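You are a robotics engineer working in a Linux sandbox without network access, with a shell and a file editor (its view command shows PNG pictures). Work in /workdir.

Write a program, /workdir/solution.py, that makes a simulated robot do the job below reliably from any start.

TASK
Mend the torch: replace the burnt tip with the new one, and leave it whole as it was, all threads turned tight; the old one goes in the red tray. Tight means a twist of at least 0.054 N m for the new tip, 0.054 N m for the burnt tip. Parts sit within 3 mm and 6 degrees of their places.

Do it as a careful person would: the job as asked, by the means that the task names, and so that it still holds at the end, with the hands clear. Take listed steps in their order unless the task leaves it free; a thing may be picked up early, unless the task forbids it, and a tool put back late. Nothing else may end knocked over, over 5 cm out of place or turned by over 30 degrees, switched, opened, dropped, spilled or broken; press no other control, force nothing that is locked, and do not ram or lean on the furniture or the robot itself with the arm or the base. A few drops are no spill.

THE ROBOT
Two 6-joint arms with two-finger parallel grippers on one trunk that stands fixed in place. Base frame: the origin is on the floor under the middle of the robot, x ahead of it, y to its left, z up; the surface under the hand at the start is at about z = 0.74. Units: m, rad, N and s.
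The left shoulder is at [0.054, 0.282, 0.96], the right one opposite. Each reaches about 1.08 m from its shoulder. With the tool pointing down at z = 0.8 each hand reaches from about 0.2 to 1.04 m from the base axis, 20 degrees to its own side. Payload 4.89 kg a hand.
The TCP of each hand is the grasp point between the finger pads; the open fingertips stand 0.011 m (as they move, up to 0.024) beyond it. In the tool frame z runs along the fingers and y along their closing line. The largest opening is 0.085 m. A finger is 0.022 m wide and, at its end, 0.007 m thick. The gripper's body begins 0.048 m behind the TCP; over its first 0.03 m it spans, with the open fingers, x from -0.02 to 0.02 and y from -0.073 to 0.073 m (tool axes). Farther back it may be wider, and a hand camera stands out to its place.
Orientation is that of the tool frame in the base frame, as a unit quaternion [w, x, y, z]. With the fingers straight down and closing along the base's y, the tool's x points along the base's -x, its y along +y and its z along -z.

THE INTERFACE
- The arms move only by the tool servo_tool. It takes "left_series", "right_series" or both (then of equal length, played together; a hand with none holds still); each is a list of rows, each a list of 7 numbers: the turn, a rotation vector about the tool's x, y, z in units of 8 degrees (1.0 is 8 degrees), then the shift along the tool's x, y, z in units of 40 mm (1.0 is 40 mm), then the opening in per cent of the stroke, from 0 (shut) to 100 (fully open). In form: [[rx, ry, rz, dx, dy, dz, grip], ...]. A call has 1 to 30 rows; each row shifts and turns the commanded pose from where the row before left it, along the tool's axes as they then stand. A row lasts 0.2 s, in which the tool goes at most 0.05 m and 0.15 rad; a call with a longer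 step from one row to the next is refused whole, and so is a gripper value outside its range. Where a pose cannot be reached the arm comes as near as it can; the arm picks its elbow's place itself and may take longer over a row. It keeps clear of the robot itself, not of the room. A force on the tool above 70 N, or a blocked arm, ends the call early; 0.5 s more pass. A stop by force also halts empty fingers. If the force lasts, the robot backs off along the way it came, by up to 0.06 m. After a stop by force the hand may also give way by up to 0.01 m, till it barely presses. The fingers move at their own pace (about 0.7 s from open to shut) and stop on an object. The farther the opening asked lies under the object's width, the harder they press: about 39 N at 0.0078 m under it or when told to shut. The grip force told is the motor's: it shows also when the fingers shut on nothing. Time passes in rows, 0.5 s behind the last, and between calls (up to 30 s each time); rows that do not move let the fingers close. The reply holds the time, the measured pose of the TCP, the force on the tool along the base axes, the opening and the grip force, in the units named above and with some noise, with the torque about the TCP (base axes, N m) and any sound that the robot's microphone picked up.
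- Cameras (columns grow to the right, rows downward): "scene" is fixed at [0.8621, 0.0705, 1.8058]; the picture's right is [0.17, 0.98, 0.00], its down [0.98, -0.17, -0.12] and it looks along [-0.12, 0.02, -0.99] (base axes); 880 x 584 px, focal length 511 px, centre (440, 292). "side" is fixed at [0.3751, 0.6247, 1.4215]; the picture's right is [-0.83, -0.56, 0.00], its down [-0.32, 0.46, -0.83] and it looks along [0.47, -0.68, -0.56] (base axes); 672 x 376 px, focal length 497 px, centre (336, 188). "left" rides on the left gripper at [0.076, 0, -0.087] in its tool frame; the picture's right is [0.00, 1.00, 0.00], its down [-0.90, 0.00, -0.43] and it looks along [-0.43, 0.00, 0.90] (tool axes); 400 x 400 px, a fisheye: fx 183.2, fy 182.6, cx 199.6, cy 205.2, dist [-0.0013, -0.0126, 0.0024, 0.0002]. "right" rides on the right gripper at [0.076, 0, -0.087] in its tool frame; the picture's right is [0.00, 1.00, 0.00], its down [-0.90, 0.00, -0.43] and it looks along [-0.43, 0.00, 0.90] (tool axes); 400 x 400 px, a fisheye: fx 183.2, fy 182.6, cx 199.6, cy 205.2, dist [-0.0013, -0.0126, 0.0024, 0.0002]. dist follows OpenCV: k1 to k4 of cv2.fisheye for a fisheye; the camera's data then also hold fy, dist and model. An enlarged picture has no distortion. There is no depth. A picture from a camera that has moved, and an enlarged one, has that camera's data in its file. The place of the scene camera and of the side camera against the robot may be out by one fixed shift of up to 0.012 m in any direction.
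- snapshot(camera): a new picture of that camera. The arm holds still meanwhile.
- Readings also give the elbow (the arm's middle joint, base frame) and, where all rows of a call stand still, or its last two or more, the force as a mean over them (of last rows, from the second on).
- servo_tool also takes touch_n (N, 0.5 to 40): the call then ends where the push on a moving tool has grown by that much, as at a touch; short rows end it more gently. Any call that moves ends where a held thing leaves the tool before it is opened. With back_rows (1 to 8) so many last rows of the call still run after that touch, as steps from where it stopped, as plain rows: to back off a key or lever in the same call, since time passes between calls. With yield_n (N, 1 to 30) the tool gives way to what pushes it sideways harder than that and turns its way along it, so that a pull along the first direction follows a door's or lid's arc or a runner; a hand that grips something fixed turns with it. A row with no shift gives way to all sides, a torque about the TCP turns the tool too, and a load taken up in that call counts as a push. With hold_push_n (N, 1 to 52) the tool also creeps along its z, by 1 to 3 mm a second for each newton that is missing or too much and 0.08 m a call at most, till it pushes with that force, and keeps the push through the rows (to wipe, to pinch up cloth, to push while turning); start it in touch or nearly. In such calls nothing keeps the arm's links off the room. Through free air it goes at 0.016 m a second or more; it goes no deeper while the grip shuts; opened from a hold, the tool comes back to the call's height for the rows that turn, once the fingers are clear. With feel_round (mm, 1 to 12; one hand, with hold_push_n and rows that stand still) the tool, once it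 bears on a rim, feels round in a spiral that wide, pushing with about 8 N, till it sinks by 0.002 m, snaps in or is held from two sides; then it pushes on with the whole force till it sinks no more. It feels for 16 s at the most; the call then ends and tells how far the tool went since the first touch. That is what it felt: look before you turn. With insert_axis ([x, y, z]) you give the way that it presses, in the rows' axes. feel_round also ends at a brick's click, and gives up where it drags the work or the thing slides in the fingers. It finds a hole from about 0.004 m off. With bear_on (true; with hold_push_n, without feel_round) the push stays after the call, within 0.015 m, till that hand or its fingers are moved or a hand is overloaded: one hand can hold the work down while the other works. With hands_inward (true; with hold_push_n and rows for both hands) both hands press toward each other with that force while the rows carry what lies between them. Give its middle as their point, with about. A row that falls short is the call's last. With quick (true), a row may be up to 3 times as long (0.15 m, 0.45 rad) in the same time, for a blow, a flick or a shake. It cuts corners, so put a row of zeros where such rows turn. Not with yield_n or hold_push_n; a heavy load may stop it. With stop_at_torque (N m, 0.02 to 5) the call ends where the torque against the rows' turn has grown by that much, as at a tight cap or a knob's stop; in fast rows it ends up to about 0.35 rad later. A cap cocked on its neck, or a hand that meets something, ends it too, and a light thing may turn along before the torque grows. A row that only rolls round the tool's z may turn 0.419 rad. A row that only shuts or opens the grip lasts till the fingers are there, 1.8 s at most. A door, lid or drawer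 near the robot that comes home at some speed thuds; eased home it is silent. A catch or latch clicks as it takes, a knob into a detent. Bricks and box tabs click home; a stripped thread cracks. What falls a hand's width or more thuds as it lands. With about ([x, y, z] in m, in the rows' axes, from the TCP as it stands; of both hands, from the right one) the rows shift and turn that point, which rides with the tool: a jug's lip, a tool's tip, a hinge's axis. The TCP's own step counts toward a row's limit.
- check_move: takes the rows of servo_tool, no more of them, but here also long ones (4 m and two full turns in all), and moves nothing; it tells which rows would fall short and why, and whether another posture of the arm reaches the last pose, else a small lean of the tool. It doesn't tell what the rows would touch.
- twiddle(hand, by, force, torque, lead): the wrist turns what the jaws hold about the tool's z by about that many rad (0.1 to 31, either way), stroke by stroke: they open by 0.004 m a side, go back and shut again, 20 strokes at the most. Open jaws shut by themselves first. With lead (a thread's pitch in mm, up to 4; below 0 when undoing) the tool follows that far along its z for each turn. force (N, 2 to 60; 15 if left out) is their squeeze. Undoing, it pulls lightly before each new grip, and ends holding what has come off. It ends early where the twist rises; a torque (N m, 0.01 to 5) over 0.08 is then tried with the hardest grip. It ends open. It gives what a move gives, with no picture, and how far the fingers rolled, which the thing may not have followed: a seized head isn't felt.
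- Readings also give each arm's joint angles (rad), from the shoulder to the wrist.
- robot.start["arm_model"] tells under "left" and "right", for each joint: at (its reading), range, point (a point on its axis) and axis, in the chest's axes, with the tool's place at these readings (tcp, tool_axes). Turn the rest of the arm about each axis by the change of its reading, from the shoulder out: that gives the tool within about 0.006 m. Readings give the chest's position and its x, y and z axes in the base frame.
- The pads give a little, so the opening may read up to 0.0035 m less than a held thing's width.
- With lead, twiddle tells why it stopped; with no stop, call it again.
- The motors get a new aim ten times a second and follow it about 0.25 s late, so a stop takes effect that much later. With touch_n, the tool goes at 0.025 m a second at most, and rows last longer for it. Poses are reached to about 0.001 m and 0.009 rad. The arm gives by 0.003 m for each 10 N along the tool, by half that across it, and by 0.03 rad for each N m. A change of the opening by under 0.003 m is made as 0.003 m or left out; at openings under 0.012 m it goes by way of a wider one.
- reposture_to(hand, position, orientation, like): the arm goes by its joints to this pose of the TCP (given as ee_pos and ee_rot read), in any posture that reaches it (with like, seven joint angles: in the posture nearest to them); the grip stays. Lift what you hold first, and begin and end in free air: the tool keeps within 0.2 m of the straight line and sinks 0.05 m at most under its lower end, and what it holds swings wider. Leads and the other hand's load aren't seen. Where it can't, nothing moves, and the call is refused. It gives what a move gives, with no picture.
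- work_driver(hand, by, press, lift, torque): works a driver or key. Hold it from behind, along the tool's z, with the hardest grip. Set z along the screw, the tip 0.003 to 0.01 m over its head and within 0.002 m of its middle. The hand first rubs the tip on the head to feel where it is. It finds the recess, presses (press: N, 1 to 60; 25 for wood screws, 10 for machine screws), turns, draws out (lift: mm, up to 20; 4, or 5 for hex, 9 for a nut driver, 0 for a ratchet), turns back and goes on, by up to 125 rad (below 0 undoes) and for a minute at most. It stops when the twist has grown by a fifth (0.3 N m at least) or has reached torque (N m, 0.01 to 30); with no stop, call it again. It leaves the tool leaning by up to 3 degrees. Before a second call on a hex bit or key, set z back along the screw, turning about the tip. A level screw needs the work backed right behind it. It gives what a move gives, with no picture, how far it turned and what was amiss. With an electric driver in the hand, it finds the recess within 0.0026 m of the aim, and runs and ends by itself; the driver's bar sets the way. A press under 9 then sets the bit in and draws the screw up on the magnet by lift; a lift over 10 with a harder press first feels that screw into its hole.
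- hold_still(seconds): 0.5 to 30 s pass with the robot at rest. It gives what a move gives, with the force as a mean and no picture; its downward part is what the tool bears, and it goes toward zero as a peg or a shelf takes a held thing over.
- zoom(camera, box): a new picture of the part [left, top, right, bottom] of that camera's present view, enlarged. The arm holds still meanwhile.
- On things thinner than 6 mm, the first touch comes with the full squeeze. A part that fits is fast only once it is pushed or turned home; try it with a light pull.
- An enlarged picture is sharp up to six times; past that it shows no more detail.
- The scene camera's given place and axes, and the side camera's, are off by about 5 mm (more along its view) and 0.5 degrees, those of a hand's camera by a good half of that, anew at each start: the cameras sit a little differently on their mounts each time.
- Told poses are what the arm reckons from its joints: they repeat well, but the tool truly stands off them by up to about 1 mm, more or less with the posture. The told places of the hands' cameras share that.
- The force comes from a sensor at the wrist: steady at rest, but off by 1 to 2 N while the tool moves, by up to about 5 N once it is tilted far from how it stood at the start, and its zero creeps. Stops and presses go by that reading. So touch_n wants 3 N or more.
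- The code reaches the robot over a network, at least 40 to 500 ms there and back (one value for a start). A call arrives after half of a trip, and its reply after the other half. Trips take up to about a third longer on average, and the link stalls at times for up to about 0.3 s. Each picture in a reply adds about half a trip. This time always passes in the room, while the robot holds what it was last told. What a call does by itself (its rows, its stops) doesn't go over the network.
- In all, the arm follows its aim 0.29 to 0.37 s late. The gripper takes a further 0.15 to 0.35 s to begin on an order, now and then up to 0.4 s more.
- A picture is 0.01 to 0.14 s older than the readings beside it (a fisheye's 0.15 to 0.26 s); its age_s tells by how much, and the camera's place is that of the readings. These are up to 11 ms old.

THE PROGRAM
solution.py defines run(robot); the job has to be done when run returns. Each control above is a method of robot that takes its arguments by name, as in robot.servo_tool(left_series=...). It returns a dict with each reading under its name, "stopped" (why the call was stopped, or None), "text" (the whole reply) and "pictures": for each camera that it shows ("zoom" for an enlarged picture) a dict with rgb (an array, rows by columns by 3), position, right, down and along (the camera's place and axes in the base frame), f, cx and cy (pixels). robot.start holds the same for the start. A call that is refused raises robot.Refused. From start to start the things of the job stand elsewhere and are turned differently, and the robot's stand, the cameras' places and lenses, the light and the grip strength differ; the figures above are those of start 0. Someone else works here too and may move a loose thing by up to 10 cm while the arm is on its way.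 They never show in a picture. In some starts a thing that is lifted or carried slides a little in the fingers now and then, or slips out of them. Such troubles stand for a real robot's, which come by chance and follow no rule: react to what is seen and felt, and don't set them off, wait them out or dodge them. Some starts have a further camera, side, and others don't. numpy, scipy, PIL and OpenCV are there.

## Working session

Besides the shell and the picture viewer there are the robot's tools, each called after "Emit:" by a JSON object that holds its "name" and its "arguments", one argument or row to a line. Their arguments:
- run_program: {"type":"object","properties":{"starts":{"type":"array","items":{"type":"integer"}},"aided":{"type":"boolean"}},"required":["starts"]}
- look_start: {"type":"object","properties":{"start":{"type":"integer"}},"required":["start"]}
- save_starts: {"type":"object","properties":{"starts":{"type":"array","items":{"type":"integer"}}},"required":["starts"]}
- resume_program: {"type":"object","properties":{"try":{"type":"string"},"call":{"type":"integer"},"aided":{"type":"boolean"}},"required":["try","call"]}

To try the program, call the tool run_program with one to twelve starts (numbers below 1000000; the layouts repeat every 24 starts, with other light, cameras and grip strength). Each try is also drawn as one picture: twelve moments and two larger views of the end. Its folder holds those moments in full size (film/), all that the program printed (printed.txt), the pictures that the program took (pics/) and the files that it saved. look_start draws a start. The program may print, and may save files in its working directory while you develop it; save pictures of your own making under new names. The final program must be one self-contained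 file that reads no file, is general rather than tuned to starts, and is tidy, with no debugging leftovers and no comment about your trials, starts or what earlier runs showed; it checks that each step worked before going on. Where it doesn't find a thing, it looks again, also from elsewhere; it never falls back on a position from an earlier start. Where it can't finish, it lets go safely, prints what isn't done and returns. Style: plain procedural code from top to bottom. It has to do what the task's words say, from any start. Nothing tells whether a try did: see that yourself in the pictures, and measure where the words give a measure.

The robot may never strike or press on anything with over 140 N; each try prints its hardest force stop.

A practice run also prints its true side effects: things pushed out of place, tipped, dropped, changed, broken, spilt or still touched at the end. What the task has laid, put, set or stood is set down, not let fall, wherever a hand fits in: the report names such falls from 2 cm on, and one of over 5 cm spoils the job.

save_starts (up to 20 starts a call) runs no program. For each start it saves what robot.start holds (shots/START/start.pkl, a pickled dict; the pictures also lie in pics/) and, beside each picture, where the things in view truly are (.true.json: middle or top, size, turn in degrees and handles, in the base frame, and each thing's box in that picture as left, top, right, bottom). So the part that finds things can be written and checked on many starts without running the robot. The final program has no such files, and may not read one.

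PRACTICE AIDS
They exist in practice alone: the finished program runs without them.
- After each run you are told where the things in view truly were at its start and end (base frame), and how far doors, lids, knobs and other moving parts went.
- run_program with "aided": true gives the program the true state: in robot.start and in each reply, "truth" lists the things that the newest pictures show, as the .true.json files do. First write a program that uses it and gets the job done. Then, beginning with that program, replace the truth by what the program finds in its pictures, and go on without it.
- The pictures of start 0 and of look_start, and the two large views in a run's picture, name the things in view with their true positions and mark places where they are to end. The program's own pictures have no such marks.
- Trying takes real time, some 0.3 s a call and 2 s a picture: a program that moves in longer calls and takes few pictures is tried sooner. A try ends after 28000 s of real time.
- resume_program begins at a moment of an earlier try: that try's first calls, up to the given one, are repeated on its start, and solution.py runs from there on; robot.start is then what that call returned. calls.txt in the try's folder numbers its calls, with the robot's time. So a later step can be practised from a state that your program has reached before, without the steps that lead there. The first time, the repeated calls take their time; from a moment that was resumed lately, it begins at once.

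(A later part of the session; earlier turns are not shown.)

```bash
cd /workdir; python3 -c "
import pickle,json,glob,numpy as np
for s in range(40):
    d=pickle.load(open(f'shots/{s}/start.pkl','rb'))
    th={}
    for f in glob.glob(f'shots/{s}/pics/*.true.json'):
        for t in json.load(open(f))['things']: th[t['name']]=t
    print(s,list(d['pictures']),d['left_ee_pos'],d['right_ee_pos'],d['chest position'], np.round(d['pictures']['scene']['position'],2))
    for n,t in th.items(): print('     ',n,t.get('centre',t.get('top')),t['size'],t['yaw'],t.get('tilt'),t.get('foot_top_z'))
"
python3 -c "
import pickle,numpy as np,cv2
for k in range(4):
    ims=[pickle.load(open(f'shots/{s}/start.pkl','rb'))['pictures']['scene']['rgb'] for s in range(k*6,k*6+6)]
    print([i.shape for i in ims])
    ims=[cv2.resize(i,(880,584)) for i in ims]
    m=np.vstack([np.hstack(ims[i*2:i*2+2]) for i in range(3)])
    cv2.imwrite(f'/tmp/m{k}.png',m[:,:,::-1])
"
```

```text
0 ['scene', 'right', 'left', 'side'] [0.4925, 0.2669, 1.1677] [0.6091, -0.2018, 1.1233] [-0.0001, 0.0, 0.96] [0.86 0.07 1.81]
      gas diffuser [0.785, 0.02, 0.87] [0.02, 0.02, 0.034] -90.0 0 [0.853, 0.887]
      new tip [0.817, 0.053, 0.746] [0.012, 0.014, 0.044] -54.0 90 [0.74, 0.752]
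      torch shroud [0.785, 0.02, 0.87] [0.027, 0.027, 0.069] -90.0 0 [0.835, 0.904]
      red tray [0.809, 0.172, 0.744] [0.114, 0.084] 93.0 None None
1 ['scene', 'right', 'left', 'side'] [0.5857, 0.1958, 1.0988] [0.5317, -0.1773, 1.1392] [-0.0, 0.0001, 0.9599] [0.57 0.47 1.61]
      new tip [0.678, 0.101, 0.746] [0.012, 0.014, 0.044] 5.0 90 [0.74, 0.752]
      torch shroud [0.785, -0.03, 0.87] [0.027, 0.027, 0.069] -90.0 0 [0.835, 0.904]
      burnt tip [0.785, -0.03, 0.879] [0.012, 0.014, 0.044] -90.0 0 [0.857, 0.901]
      red tray [0.854, 0.026, 0.744] [0.114, 0.084] -99.0 None None
      round bush [0.835, 0.21, 0.759] [0.024, 0.024, 0.027] -90.0 0 [0.745, 0.772]
      square end piece [0.795, 0.295, 0.75] [0.054, 0.054, 0.02] -90.0 0 [0.74, 0.76]
2 ['scene', 'right', 'left', 'side'] [0.5343, 0.1694, 1.0958] [0.5135, -0.2252, 1.169] [0.0001, 0.0, 0.9599] [0.74 0.06 1.78]
      gas diffuser [0.685, -0.03, 0.87] [0.02, 0.02, 0.034] -90.0 0 [0.853, 0.887]
      new tip [0.721, -0.09, 0.754] [0.012, 0.014, 0.044] -162.0 90 [0.748, 0.76]
      torch shroud [0.685, -0.03, 0.87] [0.027, 0.027, 0.069] -90.0 0 [0.835, 0.904]
      burnt tip [0.685, -0.03, 0.879] [0.012, 0.014, 0.044] -90.0 0 [0.857, 0.901]
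      red tray [0.763, 0.041, 0.755] [0.12, 0.09, 0.03] -144.0 0 [0.74, 0.77]
      round bush [0.735, 0.21, 0.759] [0.024, 0.024, 0.027] -90.0 0 [0.745, 0.772]
      square end piece [0.695, 0.295, 0.75] [0.054, 0.054, 0.02] -90.0 0 [0.74, 0.76]
      hexagon boss [0.795, 0.21, 0.764] [0.027, 0.031, 0.036] -90.0 0 [0.745, 0.782]
      upright square tube [0.795, 0.295, 0.785] [0.04, 0.04, 0.09] -90.0 0 [0.74, 0.83]
3 ['scene', 'right', 'left', 'side'] [0.6334, 0.3184, 1.0922] [0.4994, -0.2536, 1.1087] [0.0001, -0.0001, 0.96] [0.56 0.02 1.83]
      gas diffuser [0.835, 0.02, 0.87] [0.02, 0.02, 0.034] -90.0 0 [0.853, 0.887]
      new tip [0.674, 0.058, 0.746] [0.012, 0.014, 0.044] -110.0 90 [0.74, 0.752]
      torch shroud [0.835, 0.02, 0.87] [0.027, 0.027, 0.069] -90.0 0 [0.835, 0.904]
      burnt tip [0.835, 0.02, 0.879] [0.012, 0.014, 0.044] -90.0 0 [0.857, 0.901]
      red tray [0.887, 0.109, 0.744] [0.114, 0.084] -5.0 None None
      round bush [0.885, 0.26, 0.759] [0.024, 0.024, 0.027] -90.0 0 [0.745, 0.772]
      square end piece [0.845, 0.345, 0.75] [0.054, 0.054, 0.02] -90.0 0 [0.74, 0.76]
      upright square tube [0.945, 0.345, 0.785] [0.04, 0.04, 0.09] -90.0 0 [0.74, 0.83]
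4 ['scene', 'right', 'left', 'side'] [0.6661, 0.4287, 1.1016] [0.5391, -0.1529, 1.1438] [-0.0, -0.0, 0.9601] [ 0.13 -0.31  1.64]
      new tip [0.583, 0.091, 0.746] [0.012, 0.014, 0.044] 22.0 90 [0.74, 0.752]
      torch shroud [0.585, 0.07, 0.87] [0.027, 0.027, 0.069] -90.0 0 [0.835, 0.904]
      burnt tip [0.585, 0.07, 0.879] [0.012, 0.014, 0.044] -90.0 0 [0.857, 0.901]
      red tray [0.47, 0.214, 0.744] [0.114, 0.084] 91.0 None None
      upright square tube [0.695, 0.395, 0.785] [0.04, 0.04, 0.09] -90.0 0 [0.74, 0.83]
      hexagon boss [0.695, 0.31, 0.764] [0.027, 0.031, 0.036] -90.0 0 [0.745, 0.782]
      square end piece [0.595, 0.395, 0.75] [0.054, 0.054, 0.02] -90.0 0 [0.74, 0.76]
      round bush [0.575, 0.31, 0.759] [0.024, 0.024, 0.027] -90.0 0 [0.745, 0.772]
      slotted foot plate [0.655, 0.565, 0.758] [0.15, 0.15, 0.012] -90.0 0 [0.752, 0.764]
      leaflet [0.934, 0.565, 0.873] [0.42, 0.193, 0.265] -90.0 0 [0.74, 1.005]
5 ['scene', 'right', 'left', 'side'] [0.6788, 0.3462, 1.0873] [0.555, -0.237, 1.1411] [-0.0, 0.0001, 0.9601] [0.55 0.01 1.78]
      gas diffuser [0.785, 0.02, 0.87] [0.02, 0.02, 0.034] -90.0 0 [0.853, 0.887]
      new tip [0.736, -0.065, 0.75] [0.012, 0.014, 0.044] 140.0 75 [0.738, 0.761]
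      torch shroud [0.785, 0.02, 0.87] [0.027, 0.027, 0.069] -90.0 0 [0.835, 0.904]
      burnt tip [0.785, 0.02, 0.879] [0.012, 0.014, 0.044] -90.0 0 [0.857, 0.901]
      red tray [0.813, 0.158, 0.755] [0.12, 0.09, 0.03] 92.0 0 [0.74, 0.77]
      round bush [0.835, 0.26, 0.759] [0.024, 0.024, 0.027] -90.0 0 [0.745, 0.772]
      square end piece [0.795, 0.345, 0.75] [0.054, 0.054, 0.02] -90.0 0 [0.74, 0.76]
      upright square tube [0.895, 0.345, 0.785] [0.04, 0.04, 0.09] -90.0 0 [0.74, 0.83]
      hexagon boss [0.895, 0.26, 0.764] [0.027, 0.031, 0.036] -90.0 0 [0.745, 0.782]
      slotted foot plate [0.855, 0.515, 0.758] [0.15, 0.15, 0.012] -90.0 0 [0.752, 0.764]
6 ['scene', 'right', 'left', 'side'] [0.5351, 0.277, 1.0948] [0.5336, -0.1717, 1.0989] [-0.0001, -0.0002, 0.9601] [ 0.49 -0.37  1.64]
      new tip [0.875, -0.02, 0.754] [0.012, 0.014, 0.044] -10.0 90 [0.748, 0.76]
      torch shroud [0.835, 0.07, 0.87] [0.027, 0.027, 0.069] -90.0 0 [0.835, 0.904]
      burnt tip [0.835, 0.07, 0.879] [0.012, 0.014, 0.044] -90.0 0 [0.857, 0.901]
      red tray [0.895, 0.19, 0.744] [0.114, 0.084] -90.0 None None
      round bush [0.825, 0.31, 0.759] [0.024, 0.024, 0.027] -90.0 0 [0.745, 0.772]
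7 ['scene', 'right', 'left', 'side'] [0.5902, 0.3048, 1.137] [0.5565, -0.2893, 1.174] [-0.0002, 0.0001, 0.9599] [0.44 1.01 1.64]
      new tip [0.599, 0.053, 0.746] [0.012, 0.014, 0.044] 9.0 90 [0.74, 0.752]
      torch shroud [0.785, 0.02, 0.87] [0.027, 0.027, 0.069] -90.0 0 [0.835, 0.904]
      red tray [0.87, 0.071, 0.744] [0.114, 0.084] 160.0 None None
      round bush [0.775, 0.26, 0.759] [0.024, 0.024, 0.027] -90.0 0 [0.745, 0.772]
      square end piece [0.795, 0.345, 0.75] [0.054, 0.054, 0.02] -90.0 0 [0.74, 0.76]
8 ['scene', 'right', 'left', 'side'] [0.5424, 0.3055, 1.0951] [0.5286, -0.1855, 1.1174] [0.0002, 0.0, 0.96] [0.61 0.1  1.81]
      gas diffuser [0.835, 0.07, 0.87] [0.02, 0.02, 0.034] -90.0 0 [0.853, 0.887]
      new tip [0.692, 0.081, 0.746] [0.012, 0.014, 0.044] 79.0 90 [0.74, 0.752]
      torch shroud [0.835, 0.07, 0.87] [0.027, 0.027, 0.069] -90.0 0 [0.835, 0.904]
      burnt tip [0.835, 0.07, 0.879] [0.012, 0.014, 0.044] -90.0 0 [0.857, 0.901]
      red tray [0.908, 0.14, 0.744] [0.114, 0.084] 146.0 None None
      round bush [0.825, 0.31, 0.759] [0.024, 0.024, 0.027] -90.0 0 [0.745, 0.772]
9 ['scene', 'right', 'left', 'side'] [0.6086, 0.367, 1.0997] [0.5373, -0.1598, 1.0896] [0.0001, 0.0, 0.9599] [0.5  1.05 1.59]
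      new tip [0.89, 0.131, 0.746] [0.012, 0.014, 0.044] -95.0 90 [0.74, 0.752]
      torch shroud [0.835, 0.12, 0.87] [0.027, 0.027, 0.069] -90.0 0 [0.835, 0.904]
      red tray [0.895, 0.24, 0.744] [0.114, 0.084] -90.0 None None
      round bush [0.885, 0.36, 0.759] [0.024, 0.024, 0.027] -90.0 0 [0.745, 0.772]
      square end piece [0.845, 0.445, 0.75] [0.054, 0.054, 0.02] -90.0 0 [0.74, 0.76]
10 ['scene', 'right', 'left', 'side'] [0.5312, 0.1788, 1.0922] [0.6063, -0.2621, 1.1146] [-0.0, 0.0, 0.9601] [ 1.13 -0.44  1.64]
      new tip [0.703, 0.044, 0.746] [0.012, 0.014, 0.044] -1.0 90 [0.74, 0.752]
      torch shroud [0.835, -0.03, 0.87] [0.027, 0.027, 0.069] -90.0 0 [0.835, 0.904]
      red tray [0.895, 0.09, 0.744] [0.114, 0.084] -90.0 None None
      round bush [0.825, 0.21, 0.759] [0.024, 0.024, 0.027] -90.0 0 [0.745, 0.772]
11 ['scene', 'right', 'left', 'side'] [0.5105, 0.2311, 1.1861] [0.5233, -0.2014, 1.0928] [-0.0, 0.0001, 0.96] [ 0.63 -0.65  1.54]
      new tip [0.759, -0.07, 0.746] [0.012, 0.014, 0.044] 94.0 90 [0.74, 0.752]
      torch shroud [0.835, -0.03, 0.87] [0.027, 0.027, 0.069] -90.0 0 [0.835, 0.904]
      red tray [0.895, 0.09, 0.744] [0.114, 0.084] -90.0 None None
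12 ['scene', 'right', 'left', 'side'] [0.5548, 0.2933, 1.1717] [0.5074, -0.2374, 1.0936] [-0.0001, -0.0, 0.9599] [ 0.33 -0.6   1.86]
      new tip [0.808, 0.171, 0.746] [0.012, 0.014, 0.044] -116.0 90 [0.74, 0.752]
      torch shroud [0.785, 0.02, 0.87] [0.027, 0.027, 0.069] -90.0 0 [0.835, 0.904]
      red tray [0.86, 0.066, 0.744] [0.114, 0.084] -101.0 None None
13 ['scene', 'right', 'left', 'side'] [0.6144, 0.3015, 1.1103] [0.5068, -0.2388, 1.1332] [0.0002, 0.0, 0.9599] [ 0.57 -0.6   1.46]
      new tip [0.834, 0.003, 0.746] [0.012, 0.014, 0.044] 5.0 90 [0.74, 0.752]
      torch shroud [0.735, 0.02, 0.87] [0.027, 0.027, 0.069] -90.0 0 [0.835, 0.904]
      red tray [0.795, 0.14, 0.755] [0.12, 0.09, 0.03] -90.0 0 [0.74, 0.77]
      round bush [0.785, 0.26, 0.759] [0.024, 0.024, 0.027] -90.0 0 [0.745, 0.772]
      square end piece [0.745, 0.345, 0.75] [0.054, 0.054, 0.02] -90.0 0 [0.74, 0.76]
      upright square tube [0.845, 0.345, 0.785] [0.04, 0.04, 0.09] -90.0 0 [0.74, 0.83]
      hexagon boss [0.845, 0.26, 0.764] [0.027, 0.031, 0.036] -90.0 0 [0.745, 0.782]
14 ['scene', 'right', 'left', 'side'] [0.6245, 0.3163, 1.0848] [0.5222, -0.2038, 1.1764] [0.0001, -0.0, 0.9601] [0.73 0.57 1.62]
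      new tip [0.698, 0.041, 0.746] [0.012, 0.014, 0.044] -50.0 90 [0.74, 0.752]
      torch shroud [0.785, 0.02, 0.87] [0.027, 0.027, 0.069] -90.0 0 [0.835, 0.904]
      burnt tip [0.785, 0.02, 0.879] [0.012, 0.014, 0.044] -90.0 0 [0.857, 0.901]
      red tray [0.845, 0.14, 0.755] [0.12, 0.09, 0.03] -90.0 0 [0.74, 0.77]
      round bush [0.835, 0.26, 0.759] [0.024, 0.024, 0.027] -90.0 0 [0.745, 0.772]
      square end piece [0.795, 0.345, 0.75] [0.054, 0.054, 0.02] -90.0 0 [0.74, 0.76]
      upright square tube [0.895, 0.345, 0.785] [0.04, 0.04, 0.09] -90.0 0 [0.74, 0.83]
      hexagon boss [0.895, 0.26, 0.764] [0.027, 0.031, 0.036] -90.0 0 [0.745, 0.782]
      slotted foot plate [0.855, 0.515, 0.758] [0.15, 0.15, 0.012] -90.0 0 [0.752, 0.764]
15 ['scene', 'right', 'left', 'side'] [0.4977, 0.2576, 1.1749] [0.5429, -0.1412, 1.131] [-0.0, -0.0, 0.96] [0.5  0.66 1.45]
      new tip [0.722, 0.024, 0.746] [0.012, 0.014, 0.044] -148.0 90 [0.74, 0.752]
      torch shroud [0.835, 0.07, 0.87] [0.027, 0.027, 0.069] -90.0 0 [0.835, 0.904]
      red tray [0.895, 0.19, 0.744] [0.114, 0.084] -90.0 None None
16 ['scene', 'right', 'left', 'side'] [0.5082, 0.2366, 1.1633] [0.5288, -0.1842, 1.1315] [-0.0001, -0.0002, 0.96] [ 0.44 -0.7   1.4 ]
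      new tip [0.584, 0.048, 0.746] [0.012, 0.014, 0.044] 34.0 90 [0.74, 0.752]
      torch shroud [0.535, 0.02, 0.87] [0.027, 0.027, 0.069] -90.0 0 [0.835, 0.904]
      red tray [0.403, 0.14, 0.755] [0.12, 0.09, 0.03] -100.0 0 [0.74, 0.77]
      round bush [0.585, 0.26, 0.759] [0.024, 0.024, 0.027] -90.0 0 [0.745, 0.772]
      upright square tube [0.645, 0.345, 0.785] [0.04, 0.04, 0.09] -90.0 0 [0.74, 0.83]
      hexagon boss [0.645, 0.26, 0.764] [0.027, 0.031, 0.036] -90.0 0 [0.745, 0.782]
      leaflet [0.783, -0.021, 0.873] [0.42, 0.193, 0.265] -78.0 0 [0.74, 1.005]
      square end piece [0.545, 0.345, 0.75] [0.054, 0.054, 0.02] -90.0 0 [0.74, 0.76]
17 ['scene', 'right', 'left', 'side'] [0.4689, 0.3073, 1.1882] [0.4707, -0.0591, 1.1851] [0.0001, -0.0, 0.96] [ 0.32 -0.77  1.65]
      new tip [0.744, 0.328, 0.746] [0.012, 0.014, 0.044] 9.0 90 [0.74, 0.752]
      torch shroud [0.835, 0.12, 0.87] [0.027, 0.027, 0.069] -90.0 0 [0.835, 0.904]
      red tray [0.725, 0.176, 0.744] [0.114, 0.084] -73.0 None None
18 ['scene', 'right', 'left', 'side'] [0.5755, 0.3129, 1.1401] [0.5336, -0.1717, 1.1276] [0.0, 0.0, 0.96] [0.55 0.87 1.75]
      new tip [0.674, 0.093, 0.746] [0.012, 0.014, 0.044] 178.0 90 [0.74, 0.752]
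      torch shroud [0.785, 0.07, 0.87] [0.027, 0.027, 0.069] -90.0 0 [0.835, 0.904]
      red tray [0.814, 0.147, 0.744] [0.114, 0.084] 82.0 None None
      round bush [0.775, 0.31, 0.759] [0.024, 0.024, 0.027] -90.0 0 [0.745, 0.772]
19 ['scene', 'right', 'left', 'side'] [0.5155, 0.3648, 1.1376] [0.5507, -0.1053, 1.1197] [0.0001, 0.0, 0.96] [ 0.7  -0.46  1.66]
      new tip [0.615, 0.263, 0.746] [0.012, 0.014, 0.044] -105.0 90 [0.74, 0.752]
      torch shroud [0.785, 0.12, 0.87] [0.027, 0.027, 0.069] -90.0 0 [0.835, 0.904]
      burnt tip [0.785, 0.12, 0.879] [0.012, 0.014, 0.044] -90.0 0 [0.857, 0.901]
      red tray [0.824, 0.235, 0.744] [0.114, 0.084] -105.0 None None
20 ['scene', 'right', 'left', 'side'] [0.53, 0.1811, 1.1234] [0.5586, -0.3819, 1.1555] [0.0, 0.0, 0.96] [ 0.6  -0.7   1.56]
      new tip [0.643, -0.118, 0.746] [0.012, 0.014, 0.044] -46.0 90 [0.74, 0.752]
      torch shroud [0.785, -0.08, 0.87] [0.027, 0.027, 0.069] -90.0 0 [0.835, 0.904]
      red tray [0.852, 0.014, 0.744] [0.114, 0.084] 75.0 None None
      round bush [0.775, 0.16, 0.759] [0.024, 0.024, 0.027] -90.0 0 [0.745, 0.772]
21 ['scene', 'right', 'left', 'side'] [0.5302, 0.1822, 1.1292] [0.5892, -0.3322, 1.0992] [-0.0002, -0.0001, 0.9601] [ 0.55 -0.73  1.42]
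      new tip [0.795, 0.093, 0.746] [0.012, 0.014, 0.044] 35.0 90 [0.74, 0.752]
      torch shroud [0.785, -0.08, 0.87] [0.027, 0.027, 0.069] -90.0 0 [0.835, 0.904]
      red tray [0.863, -0.024, 0.744] [0.114, 0.084] 87.0 None None
      round bush [0.775, 0.16, 0.759] [0.024, 0.024, 0.027] -90.0 0 [0.745, 0.772]
22 ['scene', 'right', 'left', 'side'] [0.5333, 0.2913, 1.1732] [0.5898, -0.2639, 1.1637] [0.0, -0.0001, 0.96] [ 0.67 -0.51  1.63]
      new tip [0.66, 0.002, 0.746] [0.012, 0.014, 0.044] -48.0 90 [0.74, 0.752]
      torch shroud [0.835, 0.02, 0.87] [0.027, 0.027, 0.069] -90.0 0 [0.835, 0.904]
      burnt tip [0.835, 0.02, 0.879] [0.012, 0.014, 0.044] -90.0 0 [0.857, 0.901]
      red tray [0.87, 0.092, 0.744] [0.114, 0.084] -93.0 None None
23 ['scene', 'right', 'left', 'side'] [0.5248, 0.1971, 1.1333] [0.5126, -0.2261, 1.104] [-0.0001, 0.0, 0.96] [0.57 0.46 1.6 ]
      new tip [0.644, -0.007, 0.746] [0.012, 0.014, 0.044] 176.0 90 [0.74, 0.752]
      torch shroud [0.735, -0.03, 0.87] [0.027, 0.027, 0.069] -90.0 0 [0.835, 0.904]
      burnt tip [0.735, -0.03, 0.879] [0.012, 0.014, 0.044] -90.0 0 [0.857, 0.901]
      red tray [0.806, 0.056, 0.744] [0.114, 0.084] 50.0 None None
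      round bush [0.725, 0.21, 0.759] [0.024, 0.024, 0.027] -90.0 0 [0.745, 0.772]
24 ['scene', 'right', 'left', 'side'] [0.5629, 0.2775, 1.096] [0.5695, -0.1872, 1.1625] [0.0001, 0.0, 0.9601] [0.59 0.55 1.53]
      new tip [0.817, 0.053, 0.746] [0.012, 0.014, 0.044] -54.0 90 [0.74, 0.752]
      torch shroud [0.785, 0.02, 0.87] [0.027, 0.027, 0.069] -90.0 0 [0.835, 0.904]
      burnt tip [0.785, 0.02, 0.879] [0.012, 0.014, 0.044] -90.0 0 [0.857, 0.901]
      red tray [0.809, 0.172, 0.755] [0.12, 0.09, 0.03] 93.0 0 [0.74, 0.77]
      round bush [0.835, 0.26, 0.759] [0.024, 0.024, 0.027] -90.0 0 [0.745, 0.772]
      square end piece [0.795, 0.345, 0.75] [0.054, 0.054, 0.02] -90.0 0 [0.74, 0.76]
25 ['scene', 'right', 'left', 'side'] [0.5276, 0.1898, 1.1643] [0.5182, -0.214, 1.1775] [0.0, 0.0001, 0.9601] [0.3  0.87 1.61]
      new tip [0.678, 0.101, 0.746] [0.012, 0.014, 0.044] 5.0 90 [0.74, 0.752]
      torch shroud [0.785, -0.03, 0.87] [0.027, 0.027, 0.069] -90.0 0 [0.835, 0.904]
      red tray [0.854, 0.026, 0.744] [0.114, 0.084] -99.0 None None
26 ['scene', 'right', 'left', 'side'] [0.6318, 0.1703, 1.0836] [0.5594, -0.3137, 1.1446] [-0.0002, 0.0, 0.9598] [ 0.61 -0.58  1.62]
      new tip [0.721, -0.09, 0.754] [0.012, 0.014, 0.044] -162.0 90 [0.748, 0.76]
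      torch shroud [0.685, -0.03, 0.87] [0.027, 0.027, 0.069] -90.0 0 [0.835, 0.904]
      burnt tip [0.685, -0.03, 0.879] [0.012, 0.014, 0.044] -90.0 0 [0.857, 0.901]
      red tray [0.763, 0.041, 0.755] [0.12, 0.09, 0.03] -144.0 0 [0.74, 0.77]
      round bush [0.735, 0.21, 0.759] [0.024, 0.024, 0.027] -90.0 0 [0.745, 0.772]
      hexagon boss [0.795, 0.21, 0.764] [0.027, 0.031, 0.036] -90.0 0 [0.745, 0.782]
      square end piece [0.695, 0.295, 0.75] [0.054, 0.054, 0.02] -90.0 0 [0.74, 0.76]
      upright square tube [0.795, 0.295, 0.785] [0.04, 0.04, 0.09] -90.0 0 [0.74, 0.83]
27 ['scene', 'right', 'left', 'side'] [0.5836, 0.3024, 1.0951] [0.5016, -0.2492, 1.1566] [0.0001, -0.0001, 0.9602] [ 0.6  -0.58  1.58]
      new tip [0.674, 0.058, 0.746] [0.012, 0.014, 0.044] -110.0 90 [0.74, 0.752]
      torch shroud [0.835, 0.02, 0.87] [0.027, 0.027, 0.069] -90.0 0 [0.835, 0.904]
      red tray [0.887, 0.109, 0.744] [0.114, 0.084] -5.0 None None
      round bush [0.825, 0.26, 0.759] [0.024, 0.024, 0.027] -90.0 0 [0.745, 0.772]
      square end piece [0.845, 0.345, 0.75] [0.054, 0.054, 0.02] -90.0 0 [0.74, 0.76]
28 ['scene', 'right', 'left', 'side'] [0.6114, 0.3506, 1.1569] [0.553, -0.0903, 1.1044] [0.0, -0.0001, 0.9601] [0.3  0.17 1.8 ]
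      gas diffuser [0.585, 0.07, 0.87] [0.02, 0.02, 0.034] -90.0 0 [0.853, 0.887]
      new tip [0.583, 0.091, 0.746] [0.012, 0.014, 0.044] 22.0 90 [0.74, 0.752]
      torch shroud [0.585, 0.07, 0.87] [0.027, 0.027, 0.069] -90.0 0 [0.835, 0.904]
      burnt tip [0.585, 0.07, 0.879] [0.012, 0.014, 0.044] -90.0 0 [0.857, 0.901]
      red tray [0.47, 0.214, 0.744] [0.114, 0.084] 91.0 None None
      upright square tube [0.695, 0.395, 0.785] [0.04, 0.04, 0.09] -90.0 0 [0.74, 0.83]
      round bush [0.575, 0.31, 0.759] [0.024, 0.024, 0.027] -90.0 0 [0.745, 0.772]
      hexagon boss [0.695, 0.31, 0.764] [0.027, 0.031, 0.036] -90.0 0 [0.745, 0.782]
      square end piece [0.595, 0.395, 0.75] [0.054, 0.054, 0.02] -90.0 0 [0.74, 0.76]
      leaflet [0.863, -0.036, 0.873] [0.42, 0.193, 0.265] -93.0 0 [0.74, 1.005]
29 ['scene', 'right', 'left', 'side'] [0.5703, 0.2834, 1.0847] [0.5333, -0.1729, 1.1319] [0.0002, 0.0001, 0.96] [ 0.49 -0.59  1.44]
      new tip [0.736, -0.065, 0.75] [0.012, 0.014, 0.044] 140.0 75 [0.738, 0.761]
      torch shroud [0.785, 0.02, 0.87] [0.027, 0.027, 0.069] -90.0 0 [0.835, 0.904]
      red tray [0.813, 0.158, 0.755] [0.12, 0.09, 0.03] 93.0 0 [0.74, 0.77]
      round bush [0.835, 0.26, 0.759] [0.024, 0.024, 0.027] -90.0 0 [0.745, 0.772]
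      square end piece [0.795, 0.345, 0.75] [0.054, 0.054, 0.02] -90.0 0 [0.74, 0.76]
      upright square tube [0.895, 0.345, 0.785] [0.04, 0.04, 0.09] -90.0 0 [0.74, 0.83]
30 ['scene', 'right', 'left', 'side'] [0.5709, 0.337, 1.157] [0.5198, -0.2105, 1.1012] [-0.0, -0.0001, 0.9601] [ 0.58 -0.43  1.64]
      new tip [0.875, -0.02, 0.754] [0.012, 0.014, 0.044] -10.0 90 [0.748, 0.76]
      torch shroud [0.835, 0.07, 0.87] [0.027, 0.027, 0.069] -90.0 0 [0.835, 0.904]
      burnt tip [0.835, 0.07, 0.879] [0.012, 0.014, 0.044] -90.0 0 [0.857, 0.901]
      red tray [0.895, 0.19, 0.744] [0.114, 0.084] -90.0 None None
31 ['scene', 'right', 'left', 'side'] [0.5268, 0.1913, 1.0857] [0.5355, -0.1665, 1.0842] [-0.0001, -0.0, 0.96] [0.5  0.04 1.84]
      new tip [0.599, 0.053, 0.746] [0.012, 0.014, 0.044] 9.0 90 [0.74, 0.752]
      torch shroud [0.785, 0.02, 0.87] [0.027, 0.027, 0.069] -90.0 0 [0.835, 0.904]
      red tray [0.87, 0.071, 0.744] [0.114, 0.084] 161.0 None None
      round bush [0.775, 0.26, 0.759] [0.024, 0.024, 0.027] -90.0 0 [0.745, 0.772]
32 ['scene', 'right', 'left', 'side'] [0.5106, 0.2308, 1.0929] [0.5132, -0.2242, 1.09] [-0.0001, -0.0, 0.9601] [ 0.49 -0.67  1.42]
      new tip [0.692, 0.081, 0.746] [0.012, 0.014, 0.044] 79.0 90 [0.74, 0.752]
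      torch shroud [0.835, 0.07, 0.87] [0.027, 0.027, 0.069] -90.0 0 [0.835, 0.904]
      red tray [0.908, 0.14, 0.744] [0.114, 0.084] 146.0 None None
33 ['scene', 'right', 'left', 'side'] [0.6241, 0.411, 1.1171] [0.5483, -0.1159, 1.1456] [-0.0, -0.0, 0.9599] [0.6  0.12 1.78]
      gas diffuser [0.835, 0.12, 0.87] [0.02, 0.02, 0.034] -90.0 0 [0.853, 0.887]
      new tip [0.89, 0.131, 0.746] [0.012, 0.014, 0.044] -95.0 90 [0.74, 0.752]
      torch shroud [0.835, 0.12, 0.87] [0.027, 0.027, 0.069] -90.0 0 [0.835, 0.904]
      burnt tip [0.835, 0.12, 0.879] [0.012, 0.014, 0.044] -90.0 0 [0.857, 0.901]
      red tray [0.895, 0.24, 0.744] [0.114, 0.084] -90.0 None None
      round bush [0.885, 0.36, 0.759] [0.024, 0.024, 0.027] -90.0 0 [0.745, 0.772]
      square end piece [0.845, 0.445, 0.75] [0.054, 0.054, 0.02] -90.0 0 [0.74, 0.76]
34 ['scene', 'right', 'left', 'side'] [0.506, 0.2412, 1.1433] [0.5316, -0.1775, 1.1567] [-0.0001, 0.0002, 0.9601] [ 0.37 -0.56  1.57]
      new tip [0.703, 0.045, 0.746] [0.012, 0.014, 0.044] -1.0 90 [0.74, 0.752]
      torch shroud [0.835, -0.03, 0.87] [0.027, 0.027, 0.069] -90.0 0 [0.835, 0.904]
      red tray [0.895, 0.09, 0.744] [0.114, 0.084] -90.0 None None
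35 ['scene', 'right', 'left', 'side'] [0.5222, 0.2027, 1.1854] [0.6422, -0.2375, 1.0913] [0.0, 0.0001, 0.96] [ 0.58 -0.73  1.41]
      new tip [0.759, -0.07, 0.746] [0.012, 0.014, 0.044] 94.0 90 [0.74, 0.752]
      torch shroud [0.835, -0.03, 0.87] [0.027, 0.027, 0.069] -90.0 0 [0.835, 0.904]
      red tray [0.895, 0.09, 0.744] [0.114, 0.084] -90.0 None None
36 ['scene', 'right', 'left', 'side'] [0.5324, 0.2771, 1.0958] [0.5324, -0.1762, 1.1372] [-0.0001, -0.0001, 0.9601] [ 0.55 -0.6   1.43]
      new tip [0.808, 0.171, 0.746] [0.012, 0.014, 0.044] -116.0 90 [0.74, 0.752]
      torch shroud [0.785, 0.02, 0.87] [0.027, 0.027, 0.069] -90.0 0 [0.835, 0.904]
      red tray [0.86, 0.066, 0.744] [0.114, 0.084] -101.0 None None
      round bush [0.775, 0.26, 0.759] [0.024, 0.024, 0.027] -90.0 0 [0.745, 0.772]
      square end piece [0.795, 0.345, 0.75] [0.054, 0.054, 0.02] -90.0 0 [0.74, 0.76]
37 ['scene', 'right', 'left', 'side'] [0.5524, 0.2271, 1.1256] [0.6386, -0.2294, 1.0969] [0.0001, -0.0001, 0.9598] [1.02 0.36 1.58]
      gas diffuser [0.735, 0.02, 0.87] [0.02, 0.02, 0.034] -90.0 0 [0.853, 0.887]
      new tip [0.834, 0.003, 0.746] [0.012, 0.014, 0.044] 5.0 90 [0.74, 0.752]
      torch shroud [0.735, 0.02, 0.87] [0.027, 0.027, 0.069] -90.0 0 [0.835, 0.904]
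      burnt tip [0.735, 0.02, 0.879] [0.012, 0.014, 0.044] -90.0 0 [0.857, 0.901]
      red tray [0.795, 0.14, 0.744] [0.114, 0.084] -90.0 None None
      round bush [0.785, 0.26, 0.759] [0.024, 0.024, 0.027] -90.0 0 [0.745, 0.772]
      square end piece [0.745, 0.345, 0.75] [0.054, 0.054, 0.02] -90.0 0 [0.74, 0.76]
38 ['scene', 'right', 'left', 'side'] [0.5108, 0.2307, 1.1692] [0.525, -0.1959, 1.1458] [-0.0001, 0.0001, 0.9601] [0.68 0.56 1.59]
      new tip [0.698, 0.041, 0.746] [0.012, 0.014, 0.044] -50.0 90 [0.74, 0.752]
      torch shroud [0.785, 0.02, 0.87] [0.027, 0.027, 0.069] -90.0 0 [0.835, 0.904]
      burnt tip [0.785, 0.02, 0.879] [0.012, 0.014, 0.044] -90.0 0 [0.857, 0.901]
      red tray [0.845, 0.14, 0.744] [0.114, 0.084] -90.0 None None
39 ['scene', 'right', 'left', 'side'] [0.6115, 0.3696, 1.1564] [0.529, -0.185, 1.1094] [0.0001, -0.0001, 0.9599] [0.53 0.76 1.42]
      new tip [0.722, 0.024, 0.746] [0.012, 0.014, 0.044] -148.0 90 [0.74, 0.752]
      torch shroud [0.835, 0.07, 0.87] [0.027, 0.027, 0.069] -90.0 0 [0.835, 0.904]
      red tray [0.895, 0.19, 0.744] [0.114, 0.084] -90.0 None None
[(584, 880, 3), (584, 880, 3), (584, 880, 3), (584, 880, 3), (584, 880, 3), (584, 880, 3)]
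[(584, 880, 3), (584, 880, 3), (584, 880, 3), (584, 880, 3), (584, 880, 3), (584, 880, 3)]
[(584, 880, 3), (584, 880, 3), (584, 880, 3), (584, 880, 3), (584, 880, 3), (584, 880, 3)]
[(584, 880, 3), (584, 880, 3), (584, 880, 3), (584, 880, 3), (584, 880, 3), (584, 880, 3)]
```

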